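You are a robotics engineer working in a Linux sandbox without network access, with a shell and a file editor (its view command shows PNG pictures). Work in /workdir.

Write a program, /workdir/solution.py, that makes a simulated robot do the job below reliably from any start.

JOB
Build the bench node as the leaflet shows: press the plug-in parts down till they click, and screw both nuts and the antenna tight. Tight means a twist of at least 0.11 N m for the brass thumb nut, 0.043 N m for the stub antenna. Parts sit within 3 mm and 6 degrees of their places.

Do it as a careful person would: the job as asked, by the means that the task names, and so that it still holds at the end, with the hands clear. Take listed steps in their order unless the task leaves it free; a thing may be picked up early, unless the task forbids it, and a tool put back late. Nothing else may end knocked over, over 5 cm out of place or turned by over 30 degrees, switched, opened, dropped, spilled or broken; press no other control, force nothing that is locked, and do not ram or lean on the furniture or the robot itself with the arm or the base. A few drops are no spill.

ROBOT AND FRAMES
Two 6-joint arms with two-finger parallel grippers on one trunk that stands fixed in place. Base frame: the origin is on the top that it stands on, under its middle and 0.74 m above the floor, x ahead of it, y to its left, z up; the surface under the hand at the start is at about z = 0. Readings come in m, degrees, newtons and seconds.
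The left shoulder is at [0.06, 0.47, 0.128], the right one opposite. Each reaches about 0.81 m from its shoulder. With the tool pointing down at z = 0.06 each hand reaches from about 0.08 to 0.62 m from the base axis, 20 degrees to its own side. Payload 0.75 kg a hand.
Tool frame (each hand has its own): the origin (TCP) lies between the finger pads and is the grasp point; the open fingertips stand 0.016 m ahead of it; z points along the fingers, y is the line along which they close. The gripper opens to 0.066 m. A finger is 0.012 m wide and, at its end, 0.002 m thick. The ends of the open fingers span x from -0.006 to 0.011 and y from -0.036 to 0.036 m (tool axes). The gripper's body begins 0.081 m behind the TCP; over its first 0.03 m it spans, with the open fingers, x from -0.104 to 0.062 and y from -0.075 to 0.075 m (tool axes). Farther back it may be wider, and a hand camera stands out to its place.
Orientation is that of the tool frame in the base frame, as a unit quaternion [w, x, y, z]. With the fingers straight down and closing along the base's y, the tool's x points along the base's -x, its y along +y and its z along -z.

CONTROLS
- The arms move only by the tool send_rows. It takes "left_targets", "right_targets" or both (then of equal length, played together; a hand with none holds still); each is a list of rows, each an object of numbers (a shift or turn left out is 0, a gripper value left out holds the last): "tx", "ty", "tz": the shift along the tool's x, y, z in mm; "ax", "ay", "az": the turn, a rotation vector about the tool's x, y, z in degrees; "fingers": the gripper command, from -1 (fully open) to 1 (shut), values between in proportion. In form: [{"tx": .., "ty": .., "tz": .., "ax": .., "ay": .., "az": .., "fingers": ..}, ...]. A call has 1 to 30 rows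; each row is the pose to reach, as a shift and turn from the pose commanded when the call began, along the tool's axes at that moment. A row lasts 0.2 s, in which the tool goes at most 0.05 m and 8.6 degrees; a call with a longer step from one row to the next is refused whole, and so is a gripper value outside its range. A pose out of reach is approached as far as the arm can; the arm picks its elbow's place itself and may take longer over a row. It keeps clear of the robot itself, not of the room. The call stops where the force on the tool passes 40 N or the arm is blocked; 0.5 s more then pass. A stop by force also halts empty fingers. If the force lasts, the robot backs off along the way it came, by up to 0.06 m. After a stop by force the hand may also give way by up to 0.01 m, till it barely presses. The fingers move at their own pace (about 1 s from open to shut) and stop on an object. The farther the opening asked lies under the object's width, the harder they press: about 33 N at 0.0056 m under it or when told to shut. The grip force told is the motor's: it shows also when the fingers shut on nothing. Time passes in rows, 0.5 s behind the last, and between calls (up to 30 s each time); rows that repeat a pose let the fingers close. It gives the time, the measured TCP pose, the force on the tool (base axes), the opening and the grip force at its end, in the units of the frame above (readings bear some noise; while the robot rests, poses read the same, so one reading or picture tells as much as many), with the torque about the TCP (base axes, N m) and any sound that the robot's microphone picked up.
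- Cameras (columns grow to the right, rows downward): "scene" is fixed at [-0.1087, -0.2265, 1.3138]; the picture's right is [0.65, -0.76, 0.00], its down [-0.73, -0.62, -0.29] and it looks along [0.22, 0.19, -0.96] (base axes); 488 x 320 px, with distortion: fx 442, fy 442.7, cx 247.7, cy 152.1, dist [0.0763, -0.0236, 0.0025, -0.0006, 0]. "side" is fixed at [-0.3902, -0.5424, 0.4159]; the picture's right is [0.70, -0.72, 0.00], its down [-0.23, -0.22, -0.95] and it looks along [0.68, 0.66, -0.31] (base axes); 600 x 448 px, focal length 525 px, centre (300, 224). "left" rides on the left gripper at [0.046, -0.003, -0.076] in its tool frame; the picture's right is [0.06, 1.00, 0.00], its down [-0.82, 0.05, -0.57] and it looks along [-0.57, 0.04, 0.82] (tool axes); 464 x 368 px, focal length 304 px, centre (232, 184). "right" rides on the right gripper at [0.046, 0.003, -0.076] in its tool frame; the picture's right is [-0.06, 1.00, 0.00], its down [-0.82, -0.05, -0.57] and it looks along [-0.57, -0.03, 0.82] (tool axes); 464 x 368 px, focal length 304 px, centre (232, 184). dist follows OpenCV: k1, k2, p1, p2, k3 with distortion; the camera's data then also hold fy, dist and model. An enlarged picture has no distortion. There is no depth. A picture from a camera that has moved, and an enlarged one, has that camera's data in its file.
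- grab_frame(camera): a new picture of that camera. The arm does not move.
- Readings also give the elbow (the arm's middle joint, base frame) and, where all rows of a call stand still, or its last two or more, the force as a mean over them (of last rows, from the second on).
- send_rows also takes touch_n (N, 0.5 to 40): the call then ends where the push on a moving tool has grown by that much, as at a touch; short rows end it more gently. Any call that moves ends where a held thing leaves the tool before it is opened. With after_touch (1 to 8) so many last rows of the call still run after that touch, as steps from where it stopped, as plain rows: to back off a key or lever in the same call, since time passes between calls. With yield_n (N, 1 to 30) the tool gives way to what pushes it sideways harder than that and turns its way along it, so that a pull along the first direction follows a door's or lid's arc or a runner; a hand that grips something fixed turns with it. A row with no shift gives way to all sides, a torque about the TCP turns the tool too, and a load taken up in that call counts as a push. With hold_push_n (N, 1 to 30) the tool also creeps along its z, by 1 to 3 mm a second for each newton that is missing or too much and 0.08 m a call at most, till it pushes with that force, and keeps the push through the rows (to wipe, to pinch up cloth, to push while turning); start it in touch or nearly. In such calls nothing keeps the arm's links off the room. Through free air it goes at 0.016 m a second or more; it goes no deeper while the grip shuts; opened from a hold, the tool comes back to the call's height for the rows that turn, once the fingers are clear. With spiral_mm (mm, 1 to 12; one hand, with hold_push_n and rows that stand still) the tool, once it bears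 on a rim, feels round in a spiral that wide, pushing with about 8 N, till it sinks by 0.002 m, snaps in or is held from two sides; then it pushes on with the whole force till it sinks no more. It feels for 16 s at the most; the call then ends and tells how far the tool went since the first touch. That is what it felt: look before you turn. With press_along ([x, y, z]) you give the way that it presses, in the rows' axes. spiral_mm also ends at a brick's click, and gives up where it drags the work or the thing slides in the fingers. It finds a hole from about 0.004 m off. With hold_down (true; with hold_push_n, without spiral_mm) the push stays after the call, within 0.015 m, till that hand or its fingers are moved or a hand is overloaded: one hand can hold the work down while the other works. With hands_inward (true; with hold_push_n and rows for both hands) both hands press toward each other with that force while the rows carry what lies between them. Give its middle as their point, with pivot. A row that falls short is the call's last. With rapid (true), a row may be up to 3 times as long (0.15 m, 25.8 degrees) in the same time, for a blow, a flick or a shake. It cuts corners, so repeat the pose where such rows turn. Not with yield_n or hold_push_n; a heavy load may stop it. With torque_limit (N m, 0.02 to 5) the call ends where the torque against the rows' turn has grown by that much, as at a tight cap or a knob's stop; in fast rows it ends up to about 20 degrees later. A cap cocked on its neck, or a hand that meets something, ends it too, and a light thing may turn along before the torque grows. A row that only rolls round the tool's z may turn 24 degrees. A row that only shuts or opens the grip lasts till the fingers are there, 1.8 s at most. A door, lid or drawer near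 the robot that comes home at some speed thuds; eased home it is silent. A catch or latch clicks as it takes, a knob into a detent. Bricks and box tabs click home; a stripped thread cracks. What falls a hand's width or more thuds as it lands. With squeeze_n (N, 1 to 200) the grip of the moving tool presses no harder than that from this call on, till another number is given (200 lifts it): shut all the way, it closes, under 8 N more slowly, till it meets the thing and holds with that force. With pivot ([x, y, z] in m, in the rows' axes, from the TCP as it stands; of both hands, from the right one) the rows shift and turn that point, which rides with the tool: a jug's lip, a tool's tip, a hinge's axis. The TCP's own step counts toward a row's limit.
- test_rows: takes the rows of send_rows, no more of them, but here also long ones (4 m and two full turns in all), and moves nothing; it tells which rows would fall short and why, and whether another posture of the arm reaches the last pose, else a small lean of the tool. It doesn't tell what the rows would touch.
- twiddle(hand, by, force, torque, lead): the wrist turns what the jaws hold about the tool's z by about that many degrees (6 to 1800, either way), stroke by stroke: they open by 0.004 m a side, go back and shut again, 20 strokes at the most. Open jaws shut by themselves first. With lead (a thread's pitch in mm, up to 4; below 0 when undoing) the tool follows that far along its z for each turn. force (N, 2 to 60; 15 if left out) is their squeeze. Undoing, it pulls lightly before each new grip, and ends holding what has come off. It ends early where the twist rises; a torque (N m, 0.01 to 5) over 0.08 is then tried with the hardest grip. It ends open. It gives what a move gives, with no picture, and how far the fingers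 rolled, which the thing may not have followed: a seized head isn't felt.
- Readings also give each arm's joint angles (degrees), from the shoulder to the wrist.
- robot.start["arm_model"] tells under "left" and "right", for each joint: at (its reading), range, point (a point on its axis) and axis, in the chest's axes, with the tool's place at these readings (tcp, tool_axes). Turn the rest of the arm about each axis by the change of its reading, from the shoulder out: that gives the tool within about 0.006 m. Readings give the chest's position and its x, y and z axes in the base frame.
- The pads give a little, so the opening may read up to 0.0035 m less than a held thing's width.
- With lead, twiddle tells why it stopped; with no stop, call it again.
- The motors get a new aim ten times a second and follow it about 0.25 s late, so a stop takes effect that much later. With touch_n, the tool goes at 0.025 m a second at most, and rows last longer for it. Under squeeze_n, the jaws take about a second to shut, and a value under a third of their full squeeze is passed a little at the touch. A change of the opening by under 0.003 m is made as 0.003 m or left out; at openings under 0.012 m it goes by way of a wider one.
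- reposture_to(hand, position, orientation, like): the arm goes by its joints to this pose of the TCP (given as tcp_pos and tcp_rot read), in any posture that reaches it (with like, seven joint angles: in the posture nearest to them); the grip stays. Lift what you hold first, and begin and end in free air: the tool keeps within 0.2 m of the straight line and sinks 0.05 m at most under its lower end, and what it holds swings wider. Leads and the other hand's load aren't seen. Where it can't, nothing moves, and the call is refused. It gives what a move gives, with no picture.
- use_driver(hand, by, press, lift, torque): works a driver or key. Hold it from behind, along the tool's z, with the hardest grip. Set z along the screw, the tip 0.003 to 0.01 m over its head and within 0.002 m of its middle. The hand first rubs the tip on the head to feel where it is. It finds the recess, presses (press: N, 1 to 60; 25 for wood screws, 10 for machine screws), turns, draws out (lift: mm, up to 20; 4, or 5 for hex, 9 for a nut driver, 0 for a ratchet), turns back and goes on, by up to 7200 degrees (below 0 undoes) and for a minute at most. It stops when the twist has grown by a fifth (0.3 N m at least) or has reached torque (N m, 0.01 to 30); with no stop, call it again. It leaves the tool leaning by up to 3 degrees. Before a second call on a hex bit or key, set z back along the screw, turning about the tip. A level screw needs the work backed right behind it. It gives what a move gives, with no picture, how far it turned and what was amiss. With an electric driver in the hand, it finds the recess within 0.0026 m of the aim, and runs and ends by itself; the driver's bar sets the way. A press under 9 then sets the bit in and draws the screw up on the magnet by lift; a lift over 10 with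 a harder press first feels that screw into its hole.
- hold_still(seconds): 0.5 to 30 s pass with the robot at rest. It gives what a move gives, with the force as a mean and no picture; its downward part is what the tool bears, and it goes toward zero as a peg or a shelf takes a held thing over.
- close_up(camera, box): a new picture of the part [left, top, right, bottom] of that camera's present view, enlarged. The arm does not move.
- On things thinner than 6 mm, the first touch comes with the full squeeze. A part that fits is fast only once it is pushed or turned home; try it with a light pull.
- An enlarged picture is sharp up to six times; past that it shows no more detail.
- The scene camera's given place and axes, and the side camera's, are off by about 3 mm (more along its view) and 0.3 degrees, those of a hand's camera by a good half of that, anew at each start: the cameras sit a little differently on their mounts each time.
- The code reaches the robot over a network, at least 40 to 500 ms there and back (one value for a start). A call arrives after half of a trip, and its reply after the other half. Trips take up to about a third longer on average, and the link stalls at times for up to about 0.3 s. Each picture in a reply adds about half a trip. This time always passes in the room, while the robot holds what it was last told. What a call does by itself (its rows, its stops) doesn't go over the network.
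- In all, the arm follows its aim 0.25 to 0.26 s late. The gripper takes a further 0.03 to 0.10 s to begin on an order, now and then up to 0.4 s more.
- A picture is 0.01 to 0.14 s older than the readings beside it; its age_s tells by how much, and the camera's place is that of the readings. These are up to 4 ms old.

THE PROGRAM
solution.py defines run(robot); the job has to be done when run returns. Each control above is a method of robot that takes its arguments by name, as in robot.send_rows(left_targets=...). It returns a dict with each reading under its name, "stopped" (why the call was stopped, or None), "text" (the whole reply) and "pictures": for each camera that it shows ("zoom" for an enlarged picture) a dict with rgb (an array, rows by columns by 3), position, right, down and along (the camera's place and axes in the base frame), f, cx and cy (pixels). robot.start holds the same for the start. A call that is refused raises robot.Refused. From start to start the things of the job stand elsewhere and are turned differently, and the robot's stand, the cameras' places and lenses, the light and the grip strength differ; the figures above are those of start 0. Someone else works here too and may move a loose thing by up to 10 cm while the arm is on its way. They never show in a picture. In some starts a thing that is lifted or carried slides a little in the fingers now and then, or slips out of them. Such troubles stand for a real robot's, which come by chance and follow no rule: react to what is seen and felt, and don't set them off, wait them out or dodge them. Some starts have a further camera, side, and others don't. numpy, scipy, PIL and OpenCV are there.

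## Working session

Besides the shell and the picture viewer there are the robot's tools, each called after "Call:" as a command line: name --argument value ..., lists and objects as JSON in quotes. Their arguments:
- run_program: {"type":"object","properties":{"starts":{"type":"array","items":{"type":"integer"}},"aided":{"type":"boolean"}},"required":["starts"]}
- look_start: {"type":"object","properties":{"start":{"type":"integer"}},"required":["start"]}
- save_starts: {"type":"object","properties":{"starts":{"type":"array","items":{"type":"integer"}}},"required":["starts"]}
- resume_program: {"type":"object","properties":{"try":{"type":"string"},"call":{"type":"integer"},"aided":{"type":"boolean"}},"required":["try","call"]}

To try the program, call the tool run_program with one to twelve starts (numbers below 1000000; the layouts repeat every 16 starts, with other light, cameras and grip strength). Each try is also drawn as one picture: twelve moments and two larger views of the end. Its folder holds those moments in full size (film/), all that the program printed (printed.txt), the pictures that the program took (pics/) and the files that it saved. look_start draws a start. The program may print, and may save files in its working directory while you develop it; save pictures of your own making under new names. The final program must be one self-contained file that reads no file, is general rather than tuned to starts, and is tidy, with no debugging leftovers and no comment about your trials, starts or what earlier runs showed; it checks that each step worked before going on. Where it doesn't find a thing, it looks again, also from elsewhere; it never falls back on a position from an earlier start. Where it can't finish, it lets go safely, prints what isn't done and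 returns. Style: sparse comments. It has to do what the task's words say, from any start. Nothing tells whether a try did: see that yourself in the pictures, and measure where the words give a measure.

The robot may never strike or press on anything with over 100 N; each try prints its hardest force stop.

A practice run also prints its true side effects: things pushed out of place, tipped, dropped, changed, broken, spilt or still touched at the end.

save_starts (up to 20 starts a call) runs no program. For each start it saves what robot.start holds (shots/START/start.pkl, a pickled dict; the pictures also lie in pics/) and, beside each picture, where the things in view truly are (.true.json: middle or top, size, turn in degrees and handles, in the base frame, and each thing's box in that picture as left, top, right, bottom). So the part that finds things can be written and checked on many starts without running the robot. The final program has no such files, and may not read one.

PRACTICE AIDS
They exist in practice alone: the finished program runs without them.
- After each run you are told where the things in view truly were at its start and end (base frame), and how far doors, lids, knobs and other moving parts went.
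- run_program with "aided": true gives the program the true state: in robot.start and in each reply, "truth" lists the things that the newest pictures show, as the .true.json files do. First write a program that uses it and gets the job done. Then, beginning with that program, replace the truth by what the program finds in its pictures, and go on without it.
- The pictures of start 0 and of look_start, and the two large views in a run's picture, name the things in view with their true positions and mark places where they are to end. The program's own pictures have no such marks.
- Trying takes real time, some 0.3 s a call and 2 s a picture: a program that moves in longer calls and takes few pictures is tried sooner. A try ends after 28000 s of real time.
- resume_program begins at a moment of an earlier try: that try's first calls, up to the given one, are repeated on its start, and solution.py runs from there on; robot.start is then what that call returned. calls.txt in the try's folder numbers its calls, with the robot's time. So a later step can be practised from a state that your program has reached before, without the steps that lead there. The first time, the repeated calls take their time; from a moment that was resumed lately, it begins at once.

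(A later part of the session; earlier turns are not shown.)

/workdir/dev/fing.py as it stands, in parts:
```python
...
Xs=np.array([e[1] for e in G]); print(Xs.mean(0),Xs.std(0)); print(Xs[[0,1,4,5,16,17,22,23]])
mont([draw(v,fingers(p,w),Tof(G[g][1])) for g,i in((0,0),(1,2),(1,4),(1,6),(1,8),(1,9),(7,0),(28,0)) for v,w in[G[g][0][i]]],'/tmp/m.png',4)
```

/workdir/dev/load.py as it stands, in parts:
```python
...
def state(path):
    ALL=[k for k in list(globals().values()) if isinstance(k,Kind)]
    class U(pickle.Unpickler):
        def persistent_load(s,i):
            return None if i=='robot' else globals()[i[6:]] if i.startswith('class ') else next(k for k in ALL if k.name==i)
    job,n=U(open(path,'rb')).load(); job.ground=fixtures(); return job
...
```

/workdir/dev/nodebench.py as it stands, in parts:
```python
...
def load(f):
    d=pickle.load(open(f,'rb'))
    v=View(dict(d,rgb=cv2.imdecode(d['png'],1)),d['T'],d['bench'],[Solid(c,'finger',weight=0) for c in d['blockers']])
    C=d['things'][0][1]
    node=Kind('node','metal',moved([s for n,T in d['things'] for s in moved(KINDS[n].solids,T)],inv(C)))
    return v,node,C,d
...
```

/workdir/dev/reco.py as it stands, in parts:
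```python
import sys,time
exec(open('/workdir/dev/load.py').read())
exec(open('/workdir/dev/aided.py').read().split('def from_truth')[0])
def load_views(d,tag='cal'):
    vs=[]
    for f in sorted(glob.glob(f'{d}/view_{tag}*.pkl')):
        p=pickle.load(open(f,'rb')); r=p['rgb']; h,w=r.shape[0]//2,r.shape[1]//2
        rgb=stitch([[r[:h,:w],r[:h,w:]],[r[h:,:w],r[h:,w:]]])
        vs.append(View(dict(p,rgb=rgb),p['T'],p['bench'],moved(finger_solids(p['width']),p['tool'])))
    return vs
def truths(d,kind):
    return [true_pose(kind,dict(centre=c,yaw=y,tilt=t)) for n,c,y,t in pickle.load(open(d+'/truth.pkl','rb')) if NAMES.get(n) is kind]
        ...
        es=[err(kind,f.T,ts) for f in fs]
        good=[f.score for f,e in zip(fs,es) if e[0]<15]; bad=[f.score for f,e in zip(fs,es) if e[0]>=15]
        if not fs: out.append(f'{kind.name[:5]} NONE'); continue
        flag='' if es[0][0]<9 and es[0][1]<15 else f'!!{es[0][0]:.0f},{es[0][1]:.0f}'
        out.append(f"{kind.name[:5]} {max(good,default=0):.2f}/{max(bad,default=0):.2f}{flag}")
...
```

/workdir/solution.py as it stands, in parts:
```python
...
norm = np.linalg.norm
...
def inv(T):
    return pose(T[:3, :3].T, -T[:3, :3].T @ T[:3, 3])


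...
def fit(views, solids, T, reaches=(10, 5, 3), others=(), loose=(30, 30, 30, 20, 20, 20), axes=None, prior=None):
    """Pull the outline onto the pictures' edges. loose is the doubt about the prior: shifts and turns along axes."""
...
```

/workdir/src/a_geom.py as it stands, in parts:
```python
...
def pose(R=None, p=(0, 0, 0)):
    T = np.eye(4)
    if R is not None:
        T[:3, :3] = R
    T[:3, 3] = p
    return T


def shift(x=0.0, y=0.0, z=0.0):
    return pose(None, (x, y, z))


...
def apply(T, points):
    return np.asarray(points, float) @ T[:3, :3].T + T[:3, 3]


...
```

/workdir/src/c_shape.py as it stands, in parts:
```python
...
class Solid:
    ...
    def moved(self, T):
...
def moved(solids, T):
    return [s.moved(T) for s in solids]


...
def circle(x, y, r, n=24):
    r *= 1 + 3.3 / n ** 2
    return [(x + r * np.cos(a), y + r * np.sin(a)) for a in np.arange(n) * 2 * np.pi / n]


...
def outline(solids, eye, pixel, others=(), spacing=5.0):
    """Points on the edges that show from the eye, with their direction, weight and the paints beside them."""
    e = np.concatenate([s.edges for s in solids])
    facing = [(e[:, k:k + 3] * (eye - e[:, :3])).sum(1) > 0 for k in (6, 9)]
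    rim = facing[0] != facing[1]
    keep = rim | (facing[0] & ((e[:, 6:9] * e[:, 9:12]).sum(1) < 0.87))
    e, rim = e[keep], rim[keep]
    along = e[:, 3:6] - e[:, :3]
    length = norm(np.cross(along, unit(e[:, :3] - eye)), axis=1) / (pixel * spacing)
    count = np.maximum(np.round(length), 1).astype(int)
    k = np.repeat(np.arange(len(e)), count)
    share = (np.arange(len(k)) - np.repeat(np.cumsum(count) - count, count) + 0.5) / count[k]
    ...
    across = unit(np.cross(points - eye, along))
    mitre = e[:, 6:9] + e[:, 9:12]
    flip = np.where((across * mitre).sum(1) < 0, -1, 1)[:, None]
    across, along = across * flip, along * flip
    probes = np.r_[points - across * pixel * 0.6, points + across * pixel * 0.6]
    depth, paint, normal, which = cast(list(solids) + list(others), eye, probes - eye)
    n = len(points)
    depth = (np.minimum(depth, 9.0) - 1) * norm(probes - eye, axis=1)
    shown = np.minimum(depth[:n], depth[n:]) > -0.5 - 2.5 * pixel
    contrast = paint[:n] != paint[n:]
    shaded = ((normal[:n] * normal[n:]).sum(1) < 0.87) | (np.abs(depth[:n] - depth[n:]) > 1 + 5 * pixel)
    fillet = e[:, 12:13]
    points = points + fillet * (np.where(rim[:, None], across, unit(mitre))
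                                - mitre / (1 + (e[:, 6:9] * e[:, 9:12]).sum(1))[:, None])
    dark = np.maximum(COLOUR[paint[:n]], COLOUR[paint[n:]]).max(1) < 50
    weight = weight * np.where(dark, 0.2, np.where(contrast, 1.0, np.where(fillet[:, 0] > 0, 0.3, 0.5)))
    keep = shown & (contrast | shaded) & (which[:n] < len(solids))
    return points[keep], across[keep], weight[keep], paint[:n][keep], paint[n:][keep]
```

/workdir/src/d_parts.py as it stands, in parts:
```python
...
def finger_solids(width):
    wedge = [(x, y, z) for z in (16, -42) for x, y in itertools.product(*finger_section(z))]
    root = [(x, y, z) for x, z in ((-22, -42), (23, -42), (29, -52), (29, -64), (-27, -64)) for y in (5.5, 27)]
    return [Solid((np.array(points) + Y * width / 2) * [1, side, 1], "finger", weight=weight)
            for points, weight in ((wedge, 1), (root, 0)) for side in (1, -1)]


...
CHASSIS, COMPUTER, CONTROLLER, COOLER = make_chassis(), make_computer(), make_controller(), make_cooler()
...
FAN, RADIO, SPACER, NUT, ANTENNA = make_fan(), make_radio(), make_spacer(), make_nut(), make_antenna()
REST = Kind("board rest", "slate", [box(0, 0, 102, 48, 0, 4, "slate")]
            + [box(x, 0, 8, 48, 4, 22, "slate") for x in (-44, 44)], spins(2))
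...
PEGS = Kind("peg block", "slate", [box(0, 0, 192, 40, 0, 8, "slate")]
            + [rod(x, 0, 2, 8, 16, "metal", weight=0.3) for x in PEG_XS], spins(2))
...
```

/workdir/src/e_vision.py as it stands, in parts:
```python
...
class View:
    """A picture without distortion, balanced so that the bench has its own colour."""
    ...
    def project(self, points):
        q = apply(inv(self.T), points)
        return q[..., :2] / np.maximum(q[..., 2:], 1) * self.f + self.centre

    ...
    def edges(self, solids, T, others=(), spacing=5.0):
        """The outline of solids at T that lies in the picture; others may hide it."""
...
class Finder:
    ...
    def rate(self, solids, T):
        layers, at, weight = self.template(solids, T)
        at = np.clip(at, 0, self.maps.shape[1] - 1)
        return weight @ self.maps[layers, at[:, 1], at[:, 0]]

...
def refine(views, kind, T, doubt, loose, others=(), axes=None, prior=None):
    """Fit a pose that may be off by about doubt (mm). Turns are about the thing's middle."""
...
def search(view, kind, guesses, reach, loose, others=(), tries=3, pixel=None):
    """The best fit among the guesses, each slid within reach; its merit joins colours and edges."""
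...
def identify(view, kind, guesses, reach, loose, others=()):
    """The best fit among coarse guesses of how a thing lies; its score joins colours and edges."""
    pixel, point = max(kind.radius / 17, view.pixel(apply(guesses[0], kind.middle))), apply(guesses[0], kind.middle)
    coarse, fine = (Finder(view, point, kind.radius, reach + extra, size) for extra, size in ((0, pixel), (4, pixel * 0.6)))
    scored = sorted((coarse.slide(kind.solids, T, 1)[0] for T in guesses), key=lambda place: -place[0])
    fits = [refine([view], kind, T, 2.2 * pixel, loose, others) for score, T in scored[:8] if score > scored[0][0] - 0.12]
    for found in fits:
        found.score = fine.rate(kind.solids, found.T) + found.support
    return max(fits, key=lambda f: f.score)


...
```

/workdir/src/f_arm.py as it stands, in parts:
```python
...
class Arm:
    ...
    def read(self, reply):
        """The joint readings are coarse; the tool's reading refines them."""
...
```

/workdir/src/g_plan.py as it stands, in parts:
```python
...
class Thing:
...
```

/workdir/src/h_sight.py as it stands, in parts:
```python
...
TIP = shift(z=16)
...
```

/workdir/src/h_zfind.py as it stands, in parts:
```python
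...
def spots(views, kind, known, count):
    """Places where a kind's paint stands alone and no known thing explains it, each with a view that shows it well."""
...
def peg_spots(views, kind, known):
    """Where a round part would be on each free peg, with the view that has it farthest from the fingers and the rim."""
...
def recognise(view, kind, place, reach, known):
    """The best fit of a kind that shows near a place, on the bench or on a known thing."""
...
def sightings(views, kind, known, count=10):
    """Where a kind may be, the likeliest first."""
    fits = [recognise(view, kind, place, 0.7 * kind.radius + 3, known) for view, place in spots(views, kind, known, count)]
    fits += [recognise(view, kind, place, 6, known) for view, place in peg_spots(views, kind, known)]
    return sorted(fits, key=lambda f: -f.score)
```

```bash
cd /workdir && cat > /tmp/a.py <<'E'
import sys; A=sys.argv[1:]; sys.argv=['x']; exec(open('/workdir/dev/reco.py').read())
tiles=[]
for a in A:
    d,k=a.split(':'); d='runs/'+d; K=globals()[k]; vs=load_views(d)
    known=[Thing(kind,t) for kind in (COMPUTER,CONTROLLER,CHASSIS,PEGS,REST,FAN) for t in truths(d,kind)[:2 if kind is REST else 1]]
    known=[Thing(t.kind,sightings(vs,t.kind,known[:i])[0].T) if t.kind is PEGS else t for i,t in enumerate(known)]
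    t=truths(d,K)[0]; cands=[(v,p,0.7*K.radius+3) for v,p in spots(vs,K,known,10)]+[(v,p,6) for v,p in peg_spots(vs,K,known)]
    res=sorted([(recognise(v,K,p,r,known),v,p) for v,p,r in cands],key=lambda x:-x[0].score)
    for f,v,p in res[:1]+[r for r in res[1:] if norm((r[2]-apply(t,K.middle))[:2])<30][:1]:
        c=v.project(apply(f.T,K.middle)); z=2.6; M=np.array([[z,0,110-z*c[0]],[0,z,110-z*c[1]]])
        im=cv2.warpAffine(np.clip(v.rgb,0,255).astype(np.uint8)[...,::-1],M,(220,220),flags=cv2.INTER_CUBIC); raw=im.copy()
        for u in v.edges(K.solids,f.T,(),3)[1]: cv2.circle(im,tuple(int(x) for x in (M@[*u,1])*16),10,(255,0,255),-1,cv2.LINE_AA,4)
        cv2.putText(im,f'{a[2:14]} {f.support:.2f} {f.score:.2f}',(2,12),0,.42,(0,255,255)); tiles.append(np.vstack([raw,im]))
while len(tiles)%7: tiles.append(tiles[0]*0)
cv2.imwrite('/tmp/m.png',np.vstack([np.hstack(tiles[i:i+7]) for i in range(0,len(tiles),7)]))
E
python3 /tmp/a.py 019_start0:COOLER 021_start6:COOLER 021_start12:COOLER 021_start15:COOLER 021_start14:ANTENNA 021_start12:ANTENNA 019_start4:ANTENNA
```

```text
(no output)
```

View /tmp/m.png

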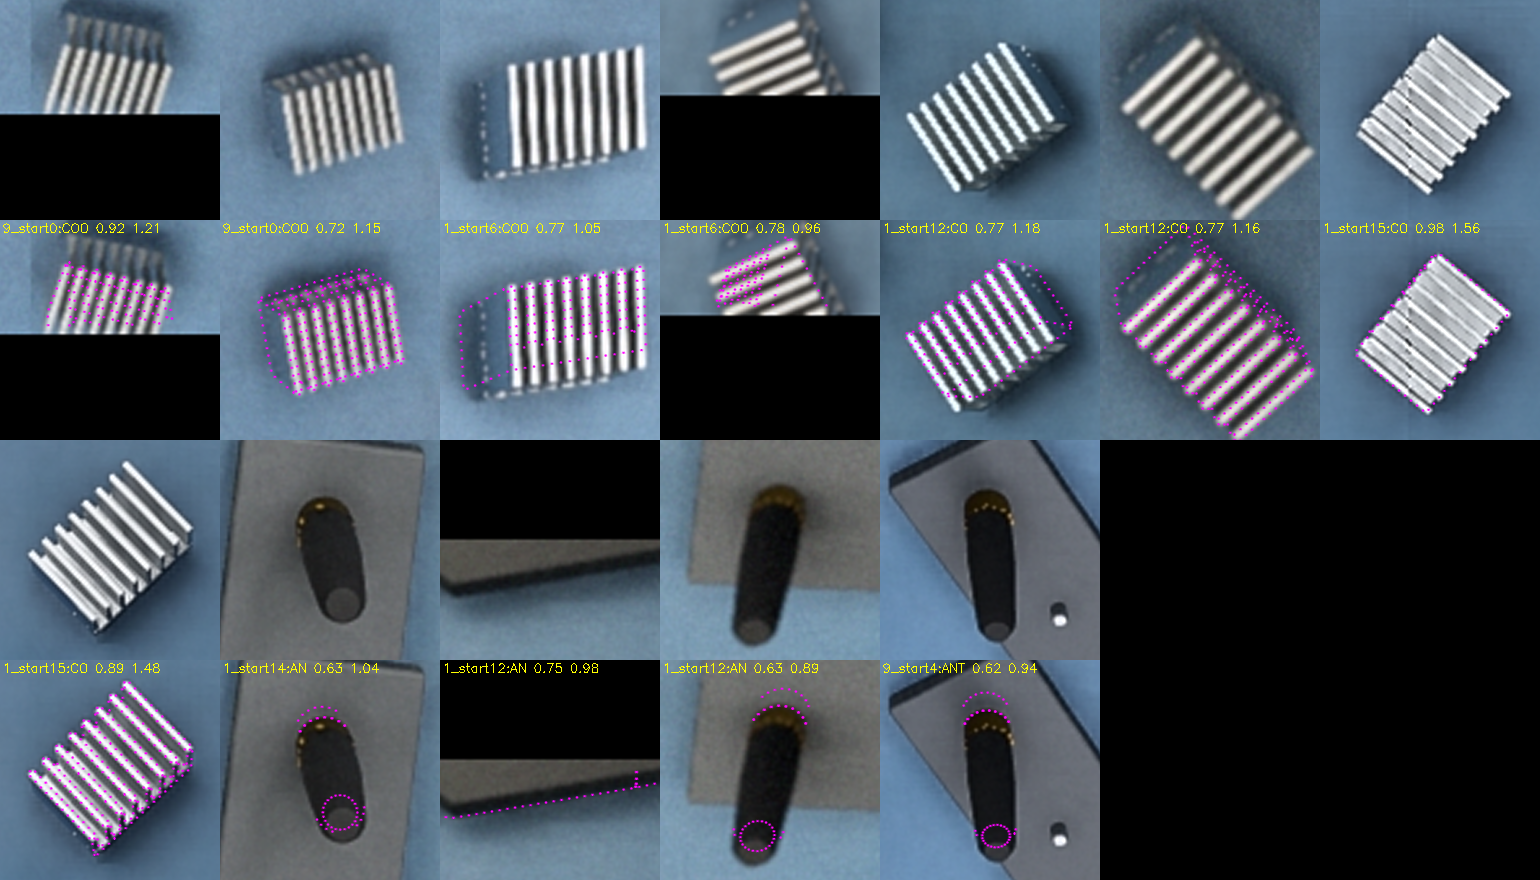

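```bash
cd /workdir && python3 - <<'E'
p='src/c_shape.py'; s=open(p).read()
s=s.replace('''    e = np.concatenate([s.edges for s in solids])
    facing''','''    e = np.concatenate([np.c_[s.edges, np.full(len(s.edges), n)] for n, s in enumerate(solids)])
    facing''')
s=s.replace('''    shown = np.minimum(depth[:n], depth[n:]) > -0.5 - 2.5 * pixel
''','''    shown = ((depth > -0.5 - 2.5 * pixel) | (which == np.tile(e[:, 14], 2))).reshape(2, n).all(0)
''')
open(p,'w').write(s)
p='src/e_vision.py'; s=open(p).read()
a=s.index("    fits = [refine([view], kind, T, 2.2"); b=s.index("    return max(fits, key=lambda f: f.score)\n")
s=s[:a]+'''    fits, tried = [], []
    for score, T in scored:
        if score > scored[0][0] - 0.22 and sum(up @ T[2, :3] > 0.99 for up in tried) < (5 if score > scored[0][0] - 0.06 else 2):
            found = refine([view], kind, T, 2.2 * pixel, loose, others)
            found.score = (fine.rate(kind.solids, found.T) + found.support
                           + 0.2 * np.log(0.01 + found.support * found.length / kind.radius / 8))
            fits.append(found)
            tried.append(T[2, :3])
'''+s[b:]
open(p,'w').write(s)
p='dev/reco.py'; s=open(p).read()
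s=s.replace("e[0]<15]","e[0]<22]").replace("e[0]>=15]","e[0]>=22]").replace("es[0][0]<9 and","es[0][0]<17 and").replace("es[0][1]<15 else","(es[0][1]<15 or kind is NUT) else")
open(p,'w').write(s)
E
export OMP_NUM_THREADS=1 OPENBLAS_NUM_THREADS=1; (python3 dev/reco.py runs/019_start{0,4,5} runs/021_start{12,11,2} & python3 dev/reco.py runs/019_start7 runs/021_start{14,3,6,8,15}; wait) | sed 's/0\././g'
```

```text
019_start0 41s compu 1.16/-.09 contr 1.41/.41 chass 1.24/.66 peg b .88/.43 board 1.31/.41 radio 1.44/.52 four- 1.39/1.00 three 1.55/1.07 nut 1.62/.53 nut 1.47/.53 fan 1.40/.52 coole 1.24/.97 anten 1.42/.61 space 1.43/.51 space 1.39/.51
019_start7 42s compu 1.21/.00 contr 1.13/.27 chass 1.34/.46 peg b 1.10/.39 board .79/.15 radio 1.48/.62 four- 1.47/.89 three 1.50/.85 nut 1.49/.61 nut 1.38/.61 fan 1.40/.86 coole 1.53/.69 anten 1.17/.44 space 1.34/.82 space 1.06/.82
021_start14 44s compu 1.22/.11 contr 1.43/.40 chass 1.46/.82 peg b .86/.36 board 1.28/.19 radio 1.48/.65 four- 1.39/.35 three 1.45/.95 nut 1.47/.66 nut 1.20/.66 fan 1.42/.48 coole 1.61/1.11 anten 1.23/.59 space 1.42/.76 space 1.24/.77
019_start4 47s compu 1.34/.00 contr 1.44/.45 chass 1.64/.44 peg b .99/.37 board 1.36/.28 radio 1.47/.80 four- 1.51/.88 three 1.50/.78 nut 1.48/.63 nut 1.47/.63 fan 1.45/.49 coole 1.39/.68 anten 1.40/.18 space 1.52/.59 space 1.38/.59
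021_start3 39s compu 1.30/.00 contr 1.40/.45 chass 1.37/.48 peg b 1.04/.27 board 1.39/.38 radio 1.39/.60 four- 1.38/.00 three 1.30/.86 nut 1.38/.44 nut .94/.44 fan 1.37/.53 coole 1.60/.77 anten 1.04/.59 space 1.37/.64 space 1.21/.86
019_start5 42s compu 1.05/.40 contr 1.43/.44 chass 1.33/.37 peg b 1.18/.60 board 1.37/.59 radio 1.25/.70 four- 1.37/.85 three 1.48/.97 nut 1.34/.53 nut 1.29/.53 fan 1.39/.51 coole 1.34/.92 anten 1.35/.49 space 1.16/.84 space 1.08/.96
021_start6 40s compu 1.30/.21 contr 1.46/.54 chass 1.40/.46 peg b 1.15/.64 board 1.38/.43 radio 1.39/.41 four- 1.32/.56 three 1.40/1.14 nut 1.51/.77 nut 1.38/.77 fan 1.37/.59 coole 1.17/.81 anten 1.20/.39 space 1.09/.69 space .96/.69
021_start12 39s compu 1.27/.00 contr 1.41/.49 chass 1.51/.31 peg b 1.19/.48 board 1.29/.29 radio 1.45/.58 four- 1.30/.44 three 1.49/.85 nut 1.31/.66 nut 1.23/.66 fan 1.29/.70 coole 1.26/.87 anten 1.35/.52 space 1.37/.92 space 1.22/.92
021_start8 40s compu 1.28/.10 contr 1.33/.46 chass 1.48/.37 peg b 1.18/.00 board 1.41/.46 radio 1.32/.54 four- 1.40/.18 three 1.41/.94 nut 1.47/.55 nut 1.47/.55 fan 1.44/.58 coole 1.42/.81 anten 1.26/.61 space 1.35/.62 space 1.31/.72
021_start11 40s compu 1.37/-.39 contr 1.53/.57 chass 1.50/.53 peg b 1.14/.71 board 1.36/.39 radio 1.47/.93 four- 1.50/.55 three 1.45/.81 nut 1.52/.59 nut 1.32/.59 fan 1.52/.59 coole 1.49/1.01!!2,90 anten 1.18/.46 space 1.40/.77 space 1.38/.77
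021_start15 41s compu 1.43/.00 contr 1.50/.44 chass 1.62/.64 peg b 1.24/.67 board 1.39/.31 radio 1.45/.48 four- 1.31/.72 three 1.41/.54 nut 1.63/.64 nut 1.51/.64 fan 1.40/.56 coole 1.60/.82 anten 1.37/.50 space 1.44/.54 space 1.42/.54
021_start2 45s compu 1.40/.19 contr 1.42/.54 chass 1.37/.57 peg b .79/.42 board 1.21/.41 radio 1.42/.57 four- 1.22/.85 three 1.37/.68 nut 1.44/.66 nut 1.37/.66 fan 1.33/.32 coole 1.39/.85 anten 1.37/.49 space 1.31/.71 space 1.26/.71
```

```bash
cd /workdir && python3 - <<'E'
import glob,re,numpy as np
for s in range(16):
    out=[]
    for f in sorted(glob.glob(f'runs/02[1-3]_start{s}/log.txt'))[-2:]:
        L=open(f).read()
        e=re.findall(r'eye (\w)\w+ ([\d.]+) \[(.*?)\]',L); m=re.findall(r'\] cal \w+ .*\[([^\[]*)\]\n',L)
        mf=np.array(m[-1].split(),float) if m else np.zeros(1)
        out.append(' '.join(f"{a}{b}{np.array(c.split(),float).round(1)}" for a,b,c in e)+f" med {np.median(mf):.0f} max {mf.max():.0f}")
    print(s,re.sub(' +',' ',' | '.join(out)))
E
ls runs/022_start13/pics | head -40 | tr '\n' ' '
```

```text
0 r0.96[-0.8 0.8 1.7] l0.88[1. 0.6 0. ] med 5 max 9 | r0.96[-0.8 0.8 1.7] l0.90[1. 0.6 0. ] med 4 max 8
1 r0.96[ 0.8 -0.5 1.3] l0.96[-0.8 0.9 -2.4] med 4 max 11
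2 r0.91[-0.1 -0.5 2.2] l0.98[ 1.3 1.2 -6.6] med 7 max 19 | r0.92[-0.1 -0.5 2.3] l0.98[ 1.3 1.2 -6.6] med 5 max 14
3 r0.96[ 1.9 -1.3 1.1] l0.91[-0.2 -0.9 -1. ] med 5 max 37
4 r0.98[ 2.2 2. -2.2] l0.98[ 1.2 -0.8 -2.7] med 2 max 8 | r0.98[ 2.2 2. -2.2] l0.98[ 1.2 -0.8 -2.7] med 2 max 10
5 r0.95[0.9 1.9 0.6] l0.96[-0.9 -1.3 -0.8] med 3 max 16
6 r0.97[-0.4 -1.1 1.1] l0.97[ 1.5 0.8 -1.8] med 4 max 7 | r0.97[-0.4 -1.1 1.1] l0.97[ 1.5 0.8 -1.8] med 3 max 6
7 r0.98[ 1.1 1.2 -0.1] l0.96[ 0.5 0.2 -3. ] med 3 max 5
8 r0.96[-2.3 -0.4 1.4] l0.94[ 1.6 1. -0.8] med 8 max 52 | r0.97[-2.3 -0.4 1.4] l0.95[ 1.6 1. -0.8] med 6 max 27
9 r0.98[-2. -0.5 0.9] l0.97[-1.7 1.4 -0.1] med 6 max 12 | r0.98[-2. -0.5 0.9] l0.97[-1.7 1.4 -0.1] med 5 max 14
10 r0.98[-0.5 1.3 1.1] l0.97[-2.1 1.1 1.4] med 3 max 12 | r0.98[-0.5 1.3 1.1] l0.97[-2.1 1.1 1.4] med 2 max 14
11 r0.97[ 1.1 2.4 -0.6] l0.96[ 0.3 1.3 -2.9] med 3 max 6
12 r0.95[-1.4 1.2 -0.9] l0.94[ 4.1 0.8 -0.4] med 3 max 12
13 r0.69[ 0.6 0.1 -5.6] l0.94[-1.5 -1.1 2.3] med 15 max 101 | r0.70[ 0.6 0.1 -5.6] l0.96[-1.5 -1.1 2.3] med 14 max 104
14 r0.96[-0.9 2.5 -0.3] l0.95[-1.7 -0.8 0.1] med 5 max 13
15 r0.96[-0.4 2.2 -1.9] l0.93[ 0. 1.7 -1.8] med 3 max 22
000_left.json 000_left.png 000_right.json 000_right.png 000_scene.json 000_scene.png 000_side.json 000_side.png 004_scene.json 004_scene.png 008_zoom.json 008_zoom.png 009_zoom.json 009_zoom.png 010_zoom.json 010_zoom.png 011_zoom.json 011_zoom.png 014_zoom.json 014_zoom.png 015_zoom.json 015_zoom.png 016_zoom.json 016_zoom.png 017_zoom.json 017_zoom.png 021_zoom.json 021_zoom.png 022_zoom.json 022_zoom.png 025_zoom.json 025_zoom.png 031_zoom.json 031_zoom.png 034_zoom.json 034_zoom.png 038_zoom.json 038_zoom.png 041_zoom.json 041_zoom.png 
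```

```bash
cd /workdir && python3 - <<'E'
import json
exec(open('dev/load.py').read())
job=state('runs/022_start13/state_0.pkl'); arm=job.arms[0]
cam=json.load(open('runs/022_start13/pics/000_right.json')); 
j=json.load(open('runs/022_start13/pics/017_zoom.json')); print({k:v for k,v in j.items() if k in('f','cx','cy','box')}, list(j)[:14])
rgb=cv2.imread('runs/022_start13/pics/017_zoom.png')[...,::-1]
u,_,vt=np.linalg.svd(np.c_[[-0.06,1,0],[-0.82,-0.05,-0.57],[-0.57,-0.03,0.82]]); 
c=arm.camera; R=np.c_[c['right'],c['down'],c['along']]
eye=pose(arm.eye[:3,:3],(46,3,-76))
v=View(dict(rgb=rgb,f=j['f'],cx=j['cx'],cy=j['cy']),eye,arm.bench); ims=[]
for d in ((0,0,0),(0,0,4),(0,0,-4),(3,0,0),(-3,0,0),(0,3,0),(0,-3,0)):
    S=moved(finger_solids(66.1),inv(TIP)); f=fit([v],S,shift(*d)@TIP,(24,16,10,6,4,3,3),loose=(2,2,3,.2,.2,.2),prior=TIP); print(d,round(f.support,2),f.T[:3,3]-TIP[:3,3])
    im=rgb[...,::-1].copy()
    for p in v.edges(S,f.T)[1]: cv2.circle(im,(int(p[0]),int(p[1])),1,(255,0,255),-1)
    ims.append(im)
cv2.imwrite('/tmp/m.png',np.hstack(ims[:3]))
E
```

```text
{'f': 607.1, 'cx': 0.0, 'cy': 0.0} ['position', 'right', 'down', 'along', 'f', 'cx', 'cy', 'age_s']
(0, 0, 0) 0.13 [ 0.38  0.86 -0.26]
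(0, 0, 4) 0.13 [0.45 0.82 0.1 ]
(0, 0, -4) 0.13 [ 0.39  1.08 -0.59]
(3, 0, 0) 0.12 [ 0.37  1.08 -0.71]
(-3, 0, 0) 0.14 [ 0.23  0.51 -0.13]
(0, 3, 0) 0.13 [ 0.36  1.08 -0.74]
(0, -3, 0) 0.44 [-1.67 -5.86  2.67]
```

View /tmp/m.png

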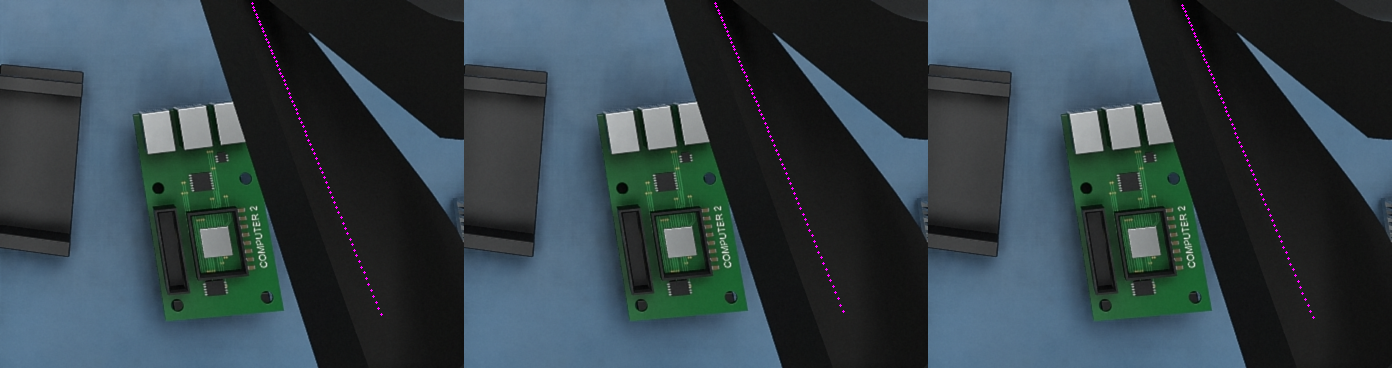

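```bash
cd /workdir && cat > /tmp/a.py <<'E'
import json
exec(open('dev/load.py').read())
job=state('runs/022_start13/state_0.pkl'); arm=job.arms[0]
n=next(f for f in sorted(glob.glob('runs/022_start13/pics/*_zoom.json')) if abs(json.load(open(f))['f']-506)<3); j=json.load(open(n)); print(n)
rgb=cv2.imread(n[:-4]+'png')[...,::-1]
eye=pose(arm.eye[:3,:3],(46,3,-76))
v=View(dict(rgb=rgb,f=j['f'],cx=j['cx'],cy=j['cy']),eye,arm.bench); ims=[]
for d in ((0,0,0),(0,0,4),(0,0,-4),(3,0,0),(-3,0,0),(0,3,0),(0,-3,0)):
    S=moved(finger_solids(66.1),inv(TIP)); f=fit([v],S,shift(*d)@TIP,(24,16,10,6,4,3,3),loose=(2,2,3,.2,.2,.2),prior=TIP); print(d,round(f.support,2),f.T[:3,3]-TIP[:3,3])
    im=rgb[...,::-1].copy()
    for p in v.edges(S,f.T)[1]: cv2.circle(im,(int(p[0]),int(p[1])),1,(255,0,255),-1)
    ims.append(im)
cv2.imwrite('/tmp/m.png',np.hstack(ims[:2]))
E
python3 /tmp/a.py
```

```text
runs/022_start13/pics/021_zoom.json
(0, 0, 0) 0.97 [-2.58  1.41  3.36]
(0, 0, 4) 0.97 [-2.58  1.41  3.36]
(0, 0, -4) 0.97 [-2.58  1.41  3.36]
(3, 0, 0) 0.59 [ 1.18 -1.11 -5.85]
(-3, 0, 0) 0.97 [-2.58  1.41  3.36]
(0, 3, 0) 0.97 [-2.58  1.41  3.36]
(0, -3, 0) 0.59 [ 1.18 -1.11 -5.85]
```

View /tmp/m.png

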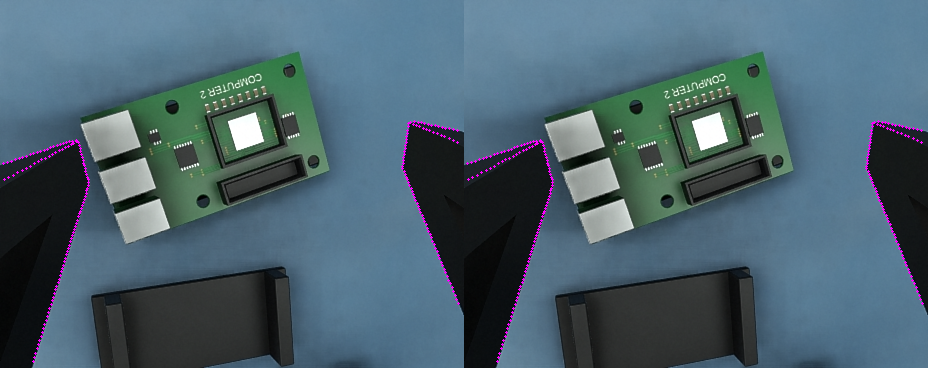

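```bash
cd /workdir && python3 - <<'E'
import glob,re,numpy as np,collections
D=collections.defaultdict(list)
for f in sorted(glob.glob('runs/02[23]_start*/log.txt')):
    k=None;last=None;sup=None
    for l in open(f):
        if '=====' in l: k=l.split('===== ')[1].strip(); last=None
        m=re.search(r'(push \d+|lowered) \[(.*?)\]',l)
        if m: last=float(m[2].split()[2])
        m=re.search(r'height .* sup ([\d.]+)',l)
        if m: sup=float(m[1])
        m=re.search(r'left at (.*)',l)
        if m and last is not None: D[k].append(f"{last:.1f}/{m[1][:4]}({sup:.2f})")
for k,v in D.items(): print(k,' '.join(v[:22]))
E
grep -h -A7 "lowered" runs/023_start{0,9,10}/log.txt | grep -A3 -B1 "push 10" | cut -c16-90
```

```text
lowered [-0.4   1.69  1.26] [ 2.6 -3.6  0.6]
push 10 [-0.39  1.73  0.46] [ 1.89 -3.29  2.92]
push 20 [-0.51  1.81 -0.51] [ 3.08 -5.18 19.1 ]
push 28 [-0.28  1.86 -0.75] [ 4.15 -5.9  28.43]
#67 check node sup 0.85 len 264 d [-1.01  1.18 -0.03] [ 0.42  0.38 -0.3 ]

lowered [-1.57 -0.27  1.12] [-3.1  7.3 -1.2]
push 10 [-1.69 -0.3   0.05] [ 1.61 -4.63 10.99]
push 20 [-2.1  -0.21 -1.01] [ 1.88 -4.97 18.56]
push 28 [-2.25 -0.19 -1.18] [ 3.85 -9.3  29.08]
#73 check node sup 0.86 len 280 d [ 0.16  0.91 -0.41] [-0.14  0.48 -0.01]

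lowered [-0.39  0.88  2.02] [ 0.2 -1.1  0.5]
push 10 [-0.39  1.26  0.73] [3.01 0.4  1.12]
push 20 [-0.17  1.75 -0.49] [ 7.    2.48 15.95]
push 28 [-0.15  1.65 -0.5 ] [ 7.42  2.65 27.77]
#67 check node sup 0.87 len 264 d [-0.85  0.49  0.58] [ 0.17 -0.45 -0.47]Traceback (most recent call last):
  File "<stdin>", line 6, in <module>
IndexError: list index out of range
```

```bash
cd /workdir && python3 - <<'E'
import glob,re,numpy as np,collections
D=collections.defaultdict(list)
for f in sorted(glob.glob('runs/02[23]_start*/log.txt')):
    k=None;last=None;sup=None
    for l in open(f):
        if '===== ' in l: k=l.split('===== ')[1].strip(); last=None
        m=re.search(r'(push \d+|lowered) \[(.*?)\]',l)
        if m: last=float(m[2].split()[2])
        m=re.search(r'height .* sup ([\d.]+)',l)
        if m: sup=float(m[1])
        m=re.search(r'left at (.*)',l)
        if m and last is not None: D[k].append(f"{last:.1f}/{m[1][:4]}({sup:.2f})")
for k,v in D.items(): print(k,' '.join(v[:20]))
E
```

```text
computer board 0.3/0.31(0.84) 0.5/-0.0(0.79) -0.2/-0.1(0.75) 1.2/-0.5(0.77) 0.5/0.27(0.77) -0.2/-0.4(0.79) 0.8/0.37(0.84) -0.3/0.02(0.78) 0.5/0.26(0.83) 0.1/-0.1(0.82) -0.1/-0.1(0.76) 0.6/0.37(0.82)
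spacer 7.6/-0.2(0.94) 7.2/0.11(0.80) 8.6/3.07(0.97) 8.2/-0.6(0.73) 8.6/0.41(0.96) 7.3/0.30(0.96) 7.7/0.52(0.73) 8.6/2.87(0.97) 6.9/1.13(0.96) 7.8/0.91(0.98) 8.3/-0.4(0.95) 6.8/-0.6(0.78) 8.2/0.26(0.95) 8.3/1.18(0.96) 7.8/3.13(0.98) 8.3/0.42(0.92) 7.3/0.91(0.94) 6.1/0.37(0.85) 7.8/2.65(0.98) 7.6/1.54(0.95)
controller board -2.0/-0.7(0.90) -2.3/-0.0(0.72) -0.9/-0.5(0.92) -1.7/-0.6(0.78) -1.1/-0.1(0.89) -1.3/0.10(0.84) -0.8/-0.6(0.87) -0.5/-0.5(0.90) -0.8/-0.4(0.82) -1.2/0.01(0.84)
cooler -0.2/0.54(0.96) -0.5/-0.0(0.98) -0.0/0.19(0.97) -0.1/0.06(0.97)
three-pole plug -0.2/0.73(0.92) -1.2/-0.6(0.80)
four-pole plug 2.5/3.23(0.72) -3.0/1.64(0.66)
radio 1.2/0.96(0.95)
fan 0.0/0.57(0.80)
```

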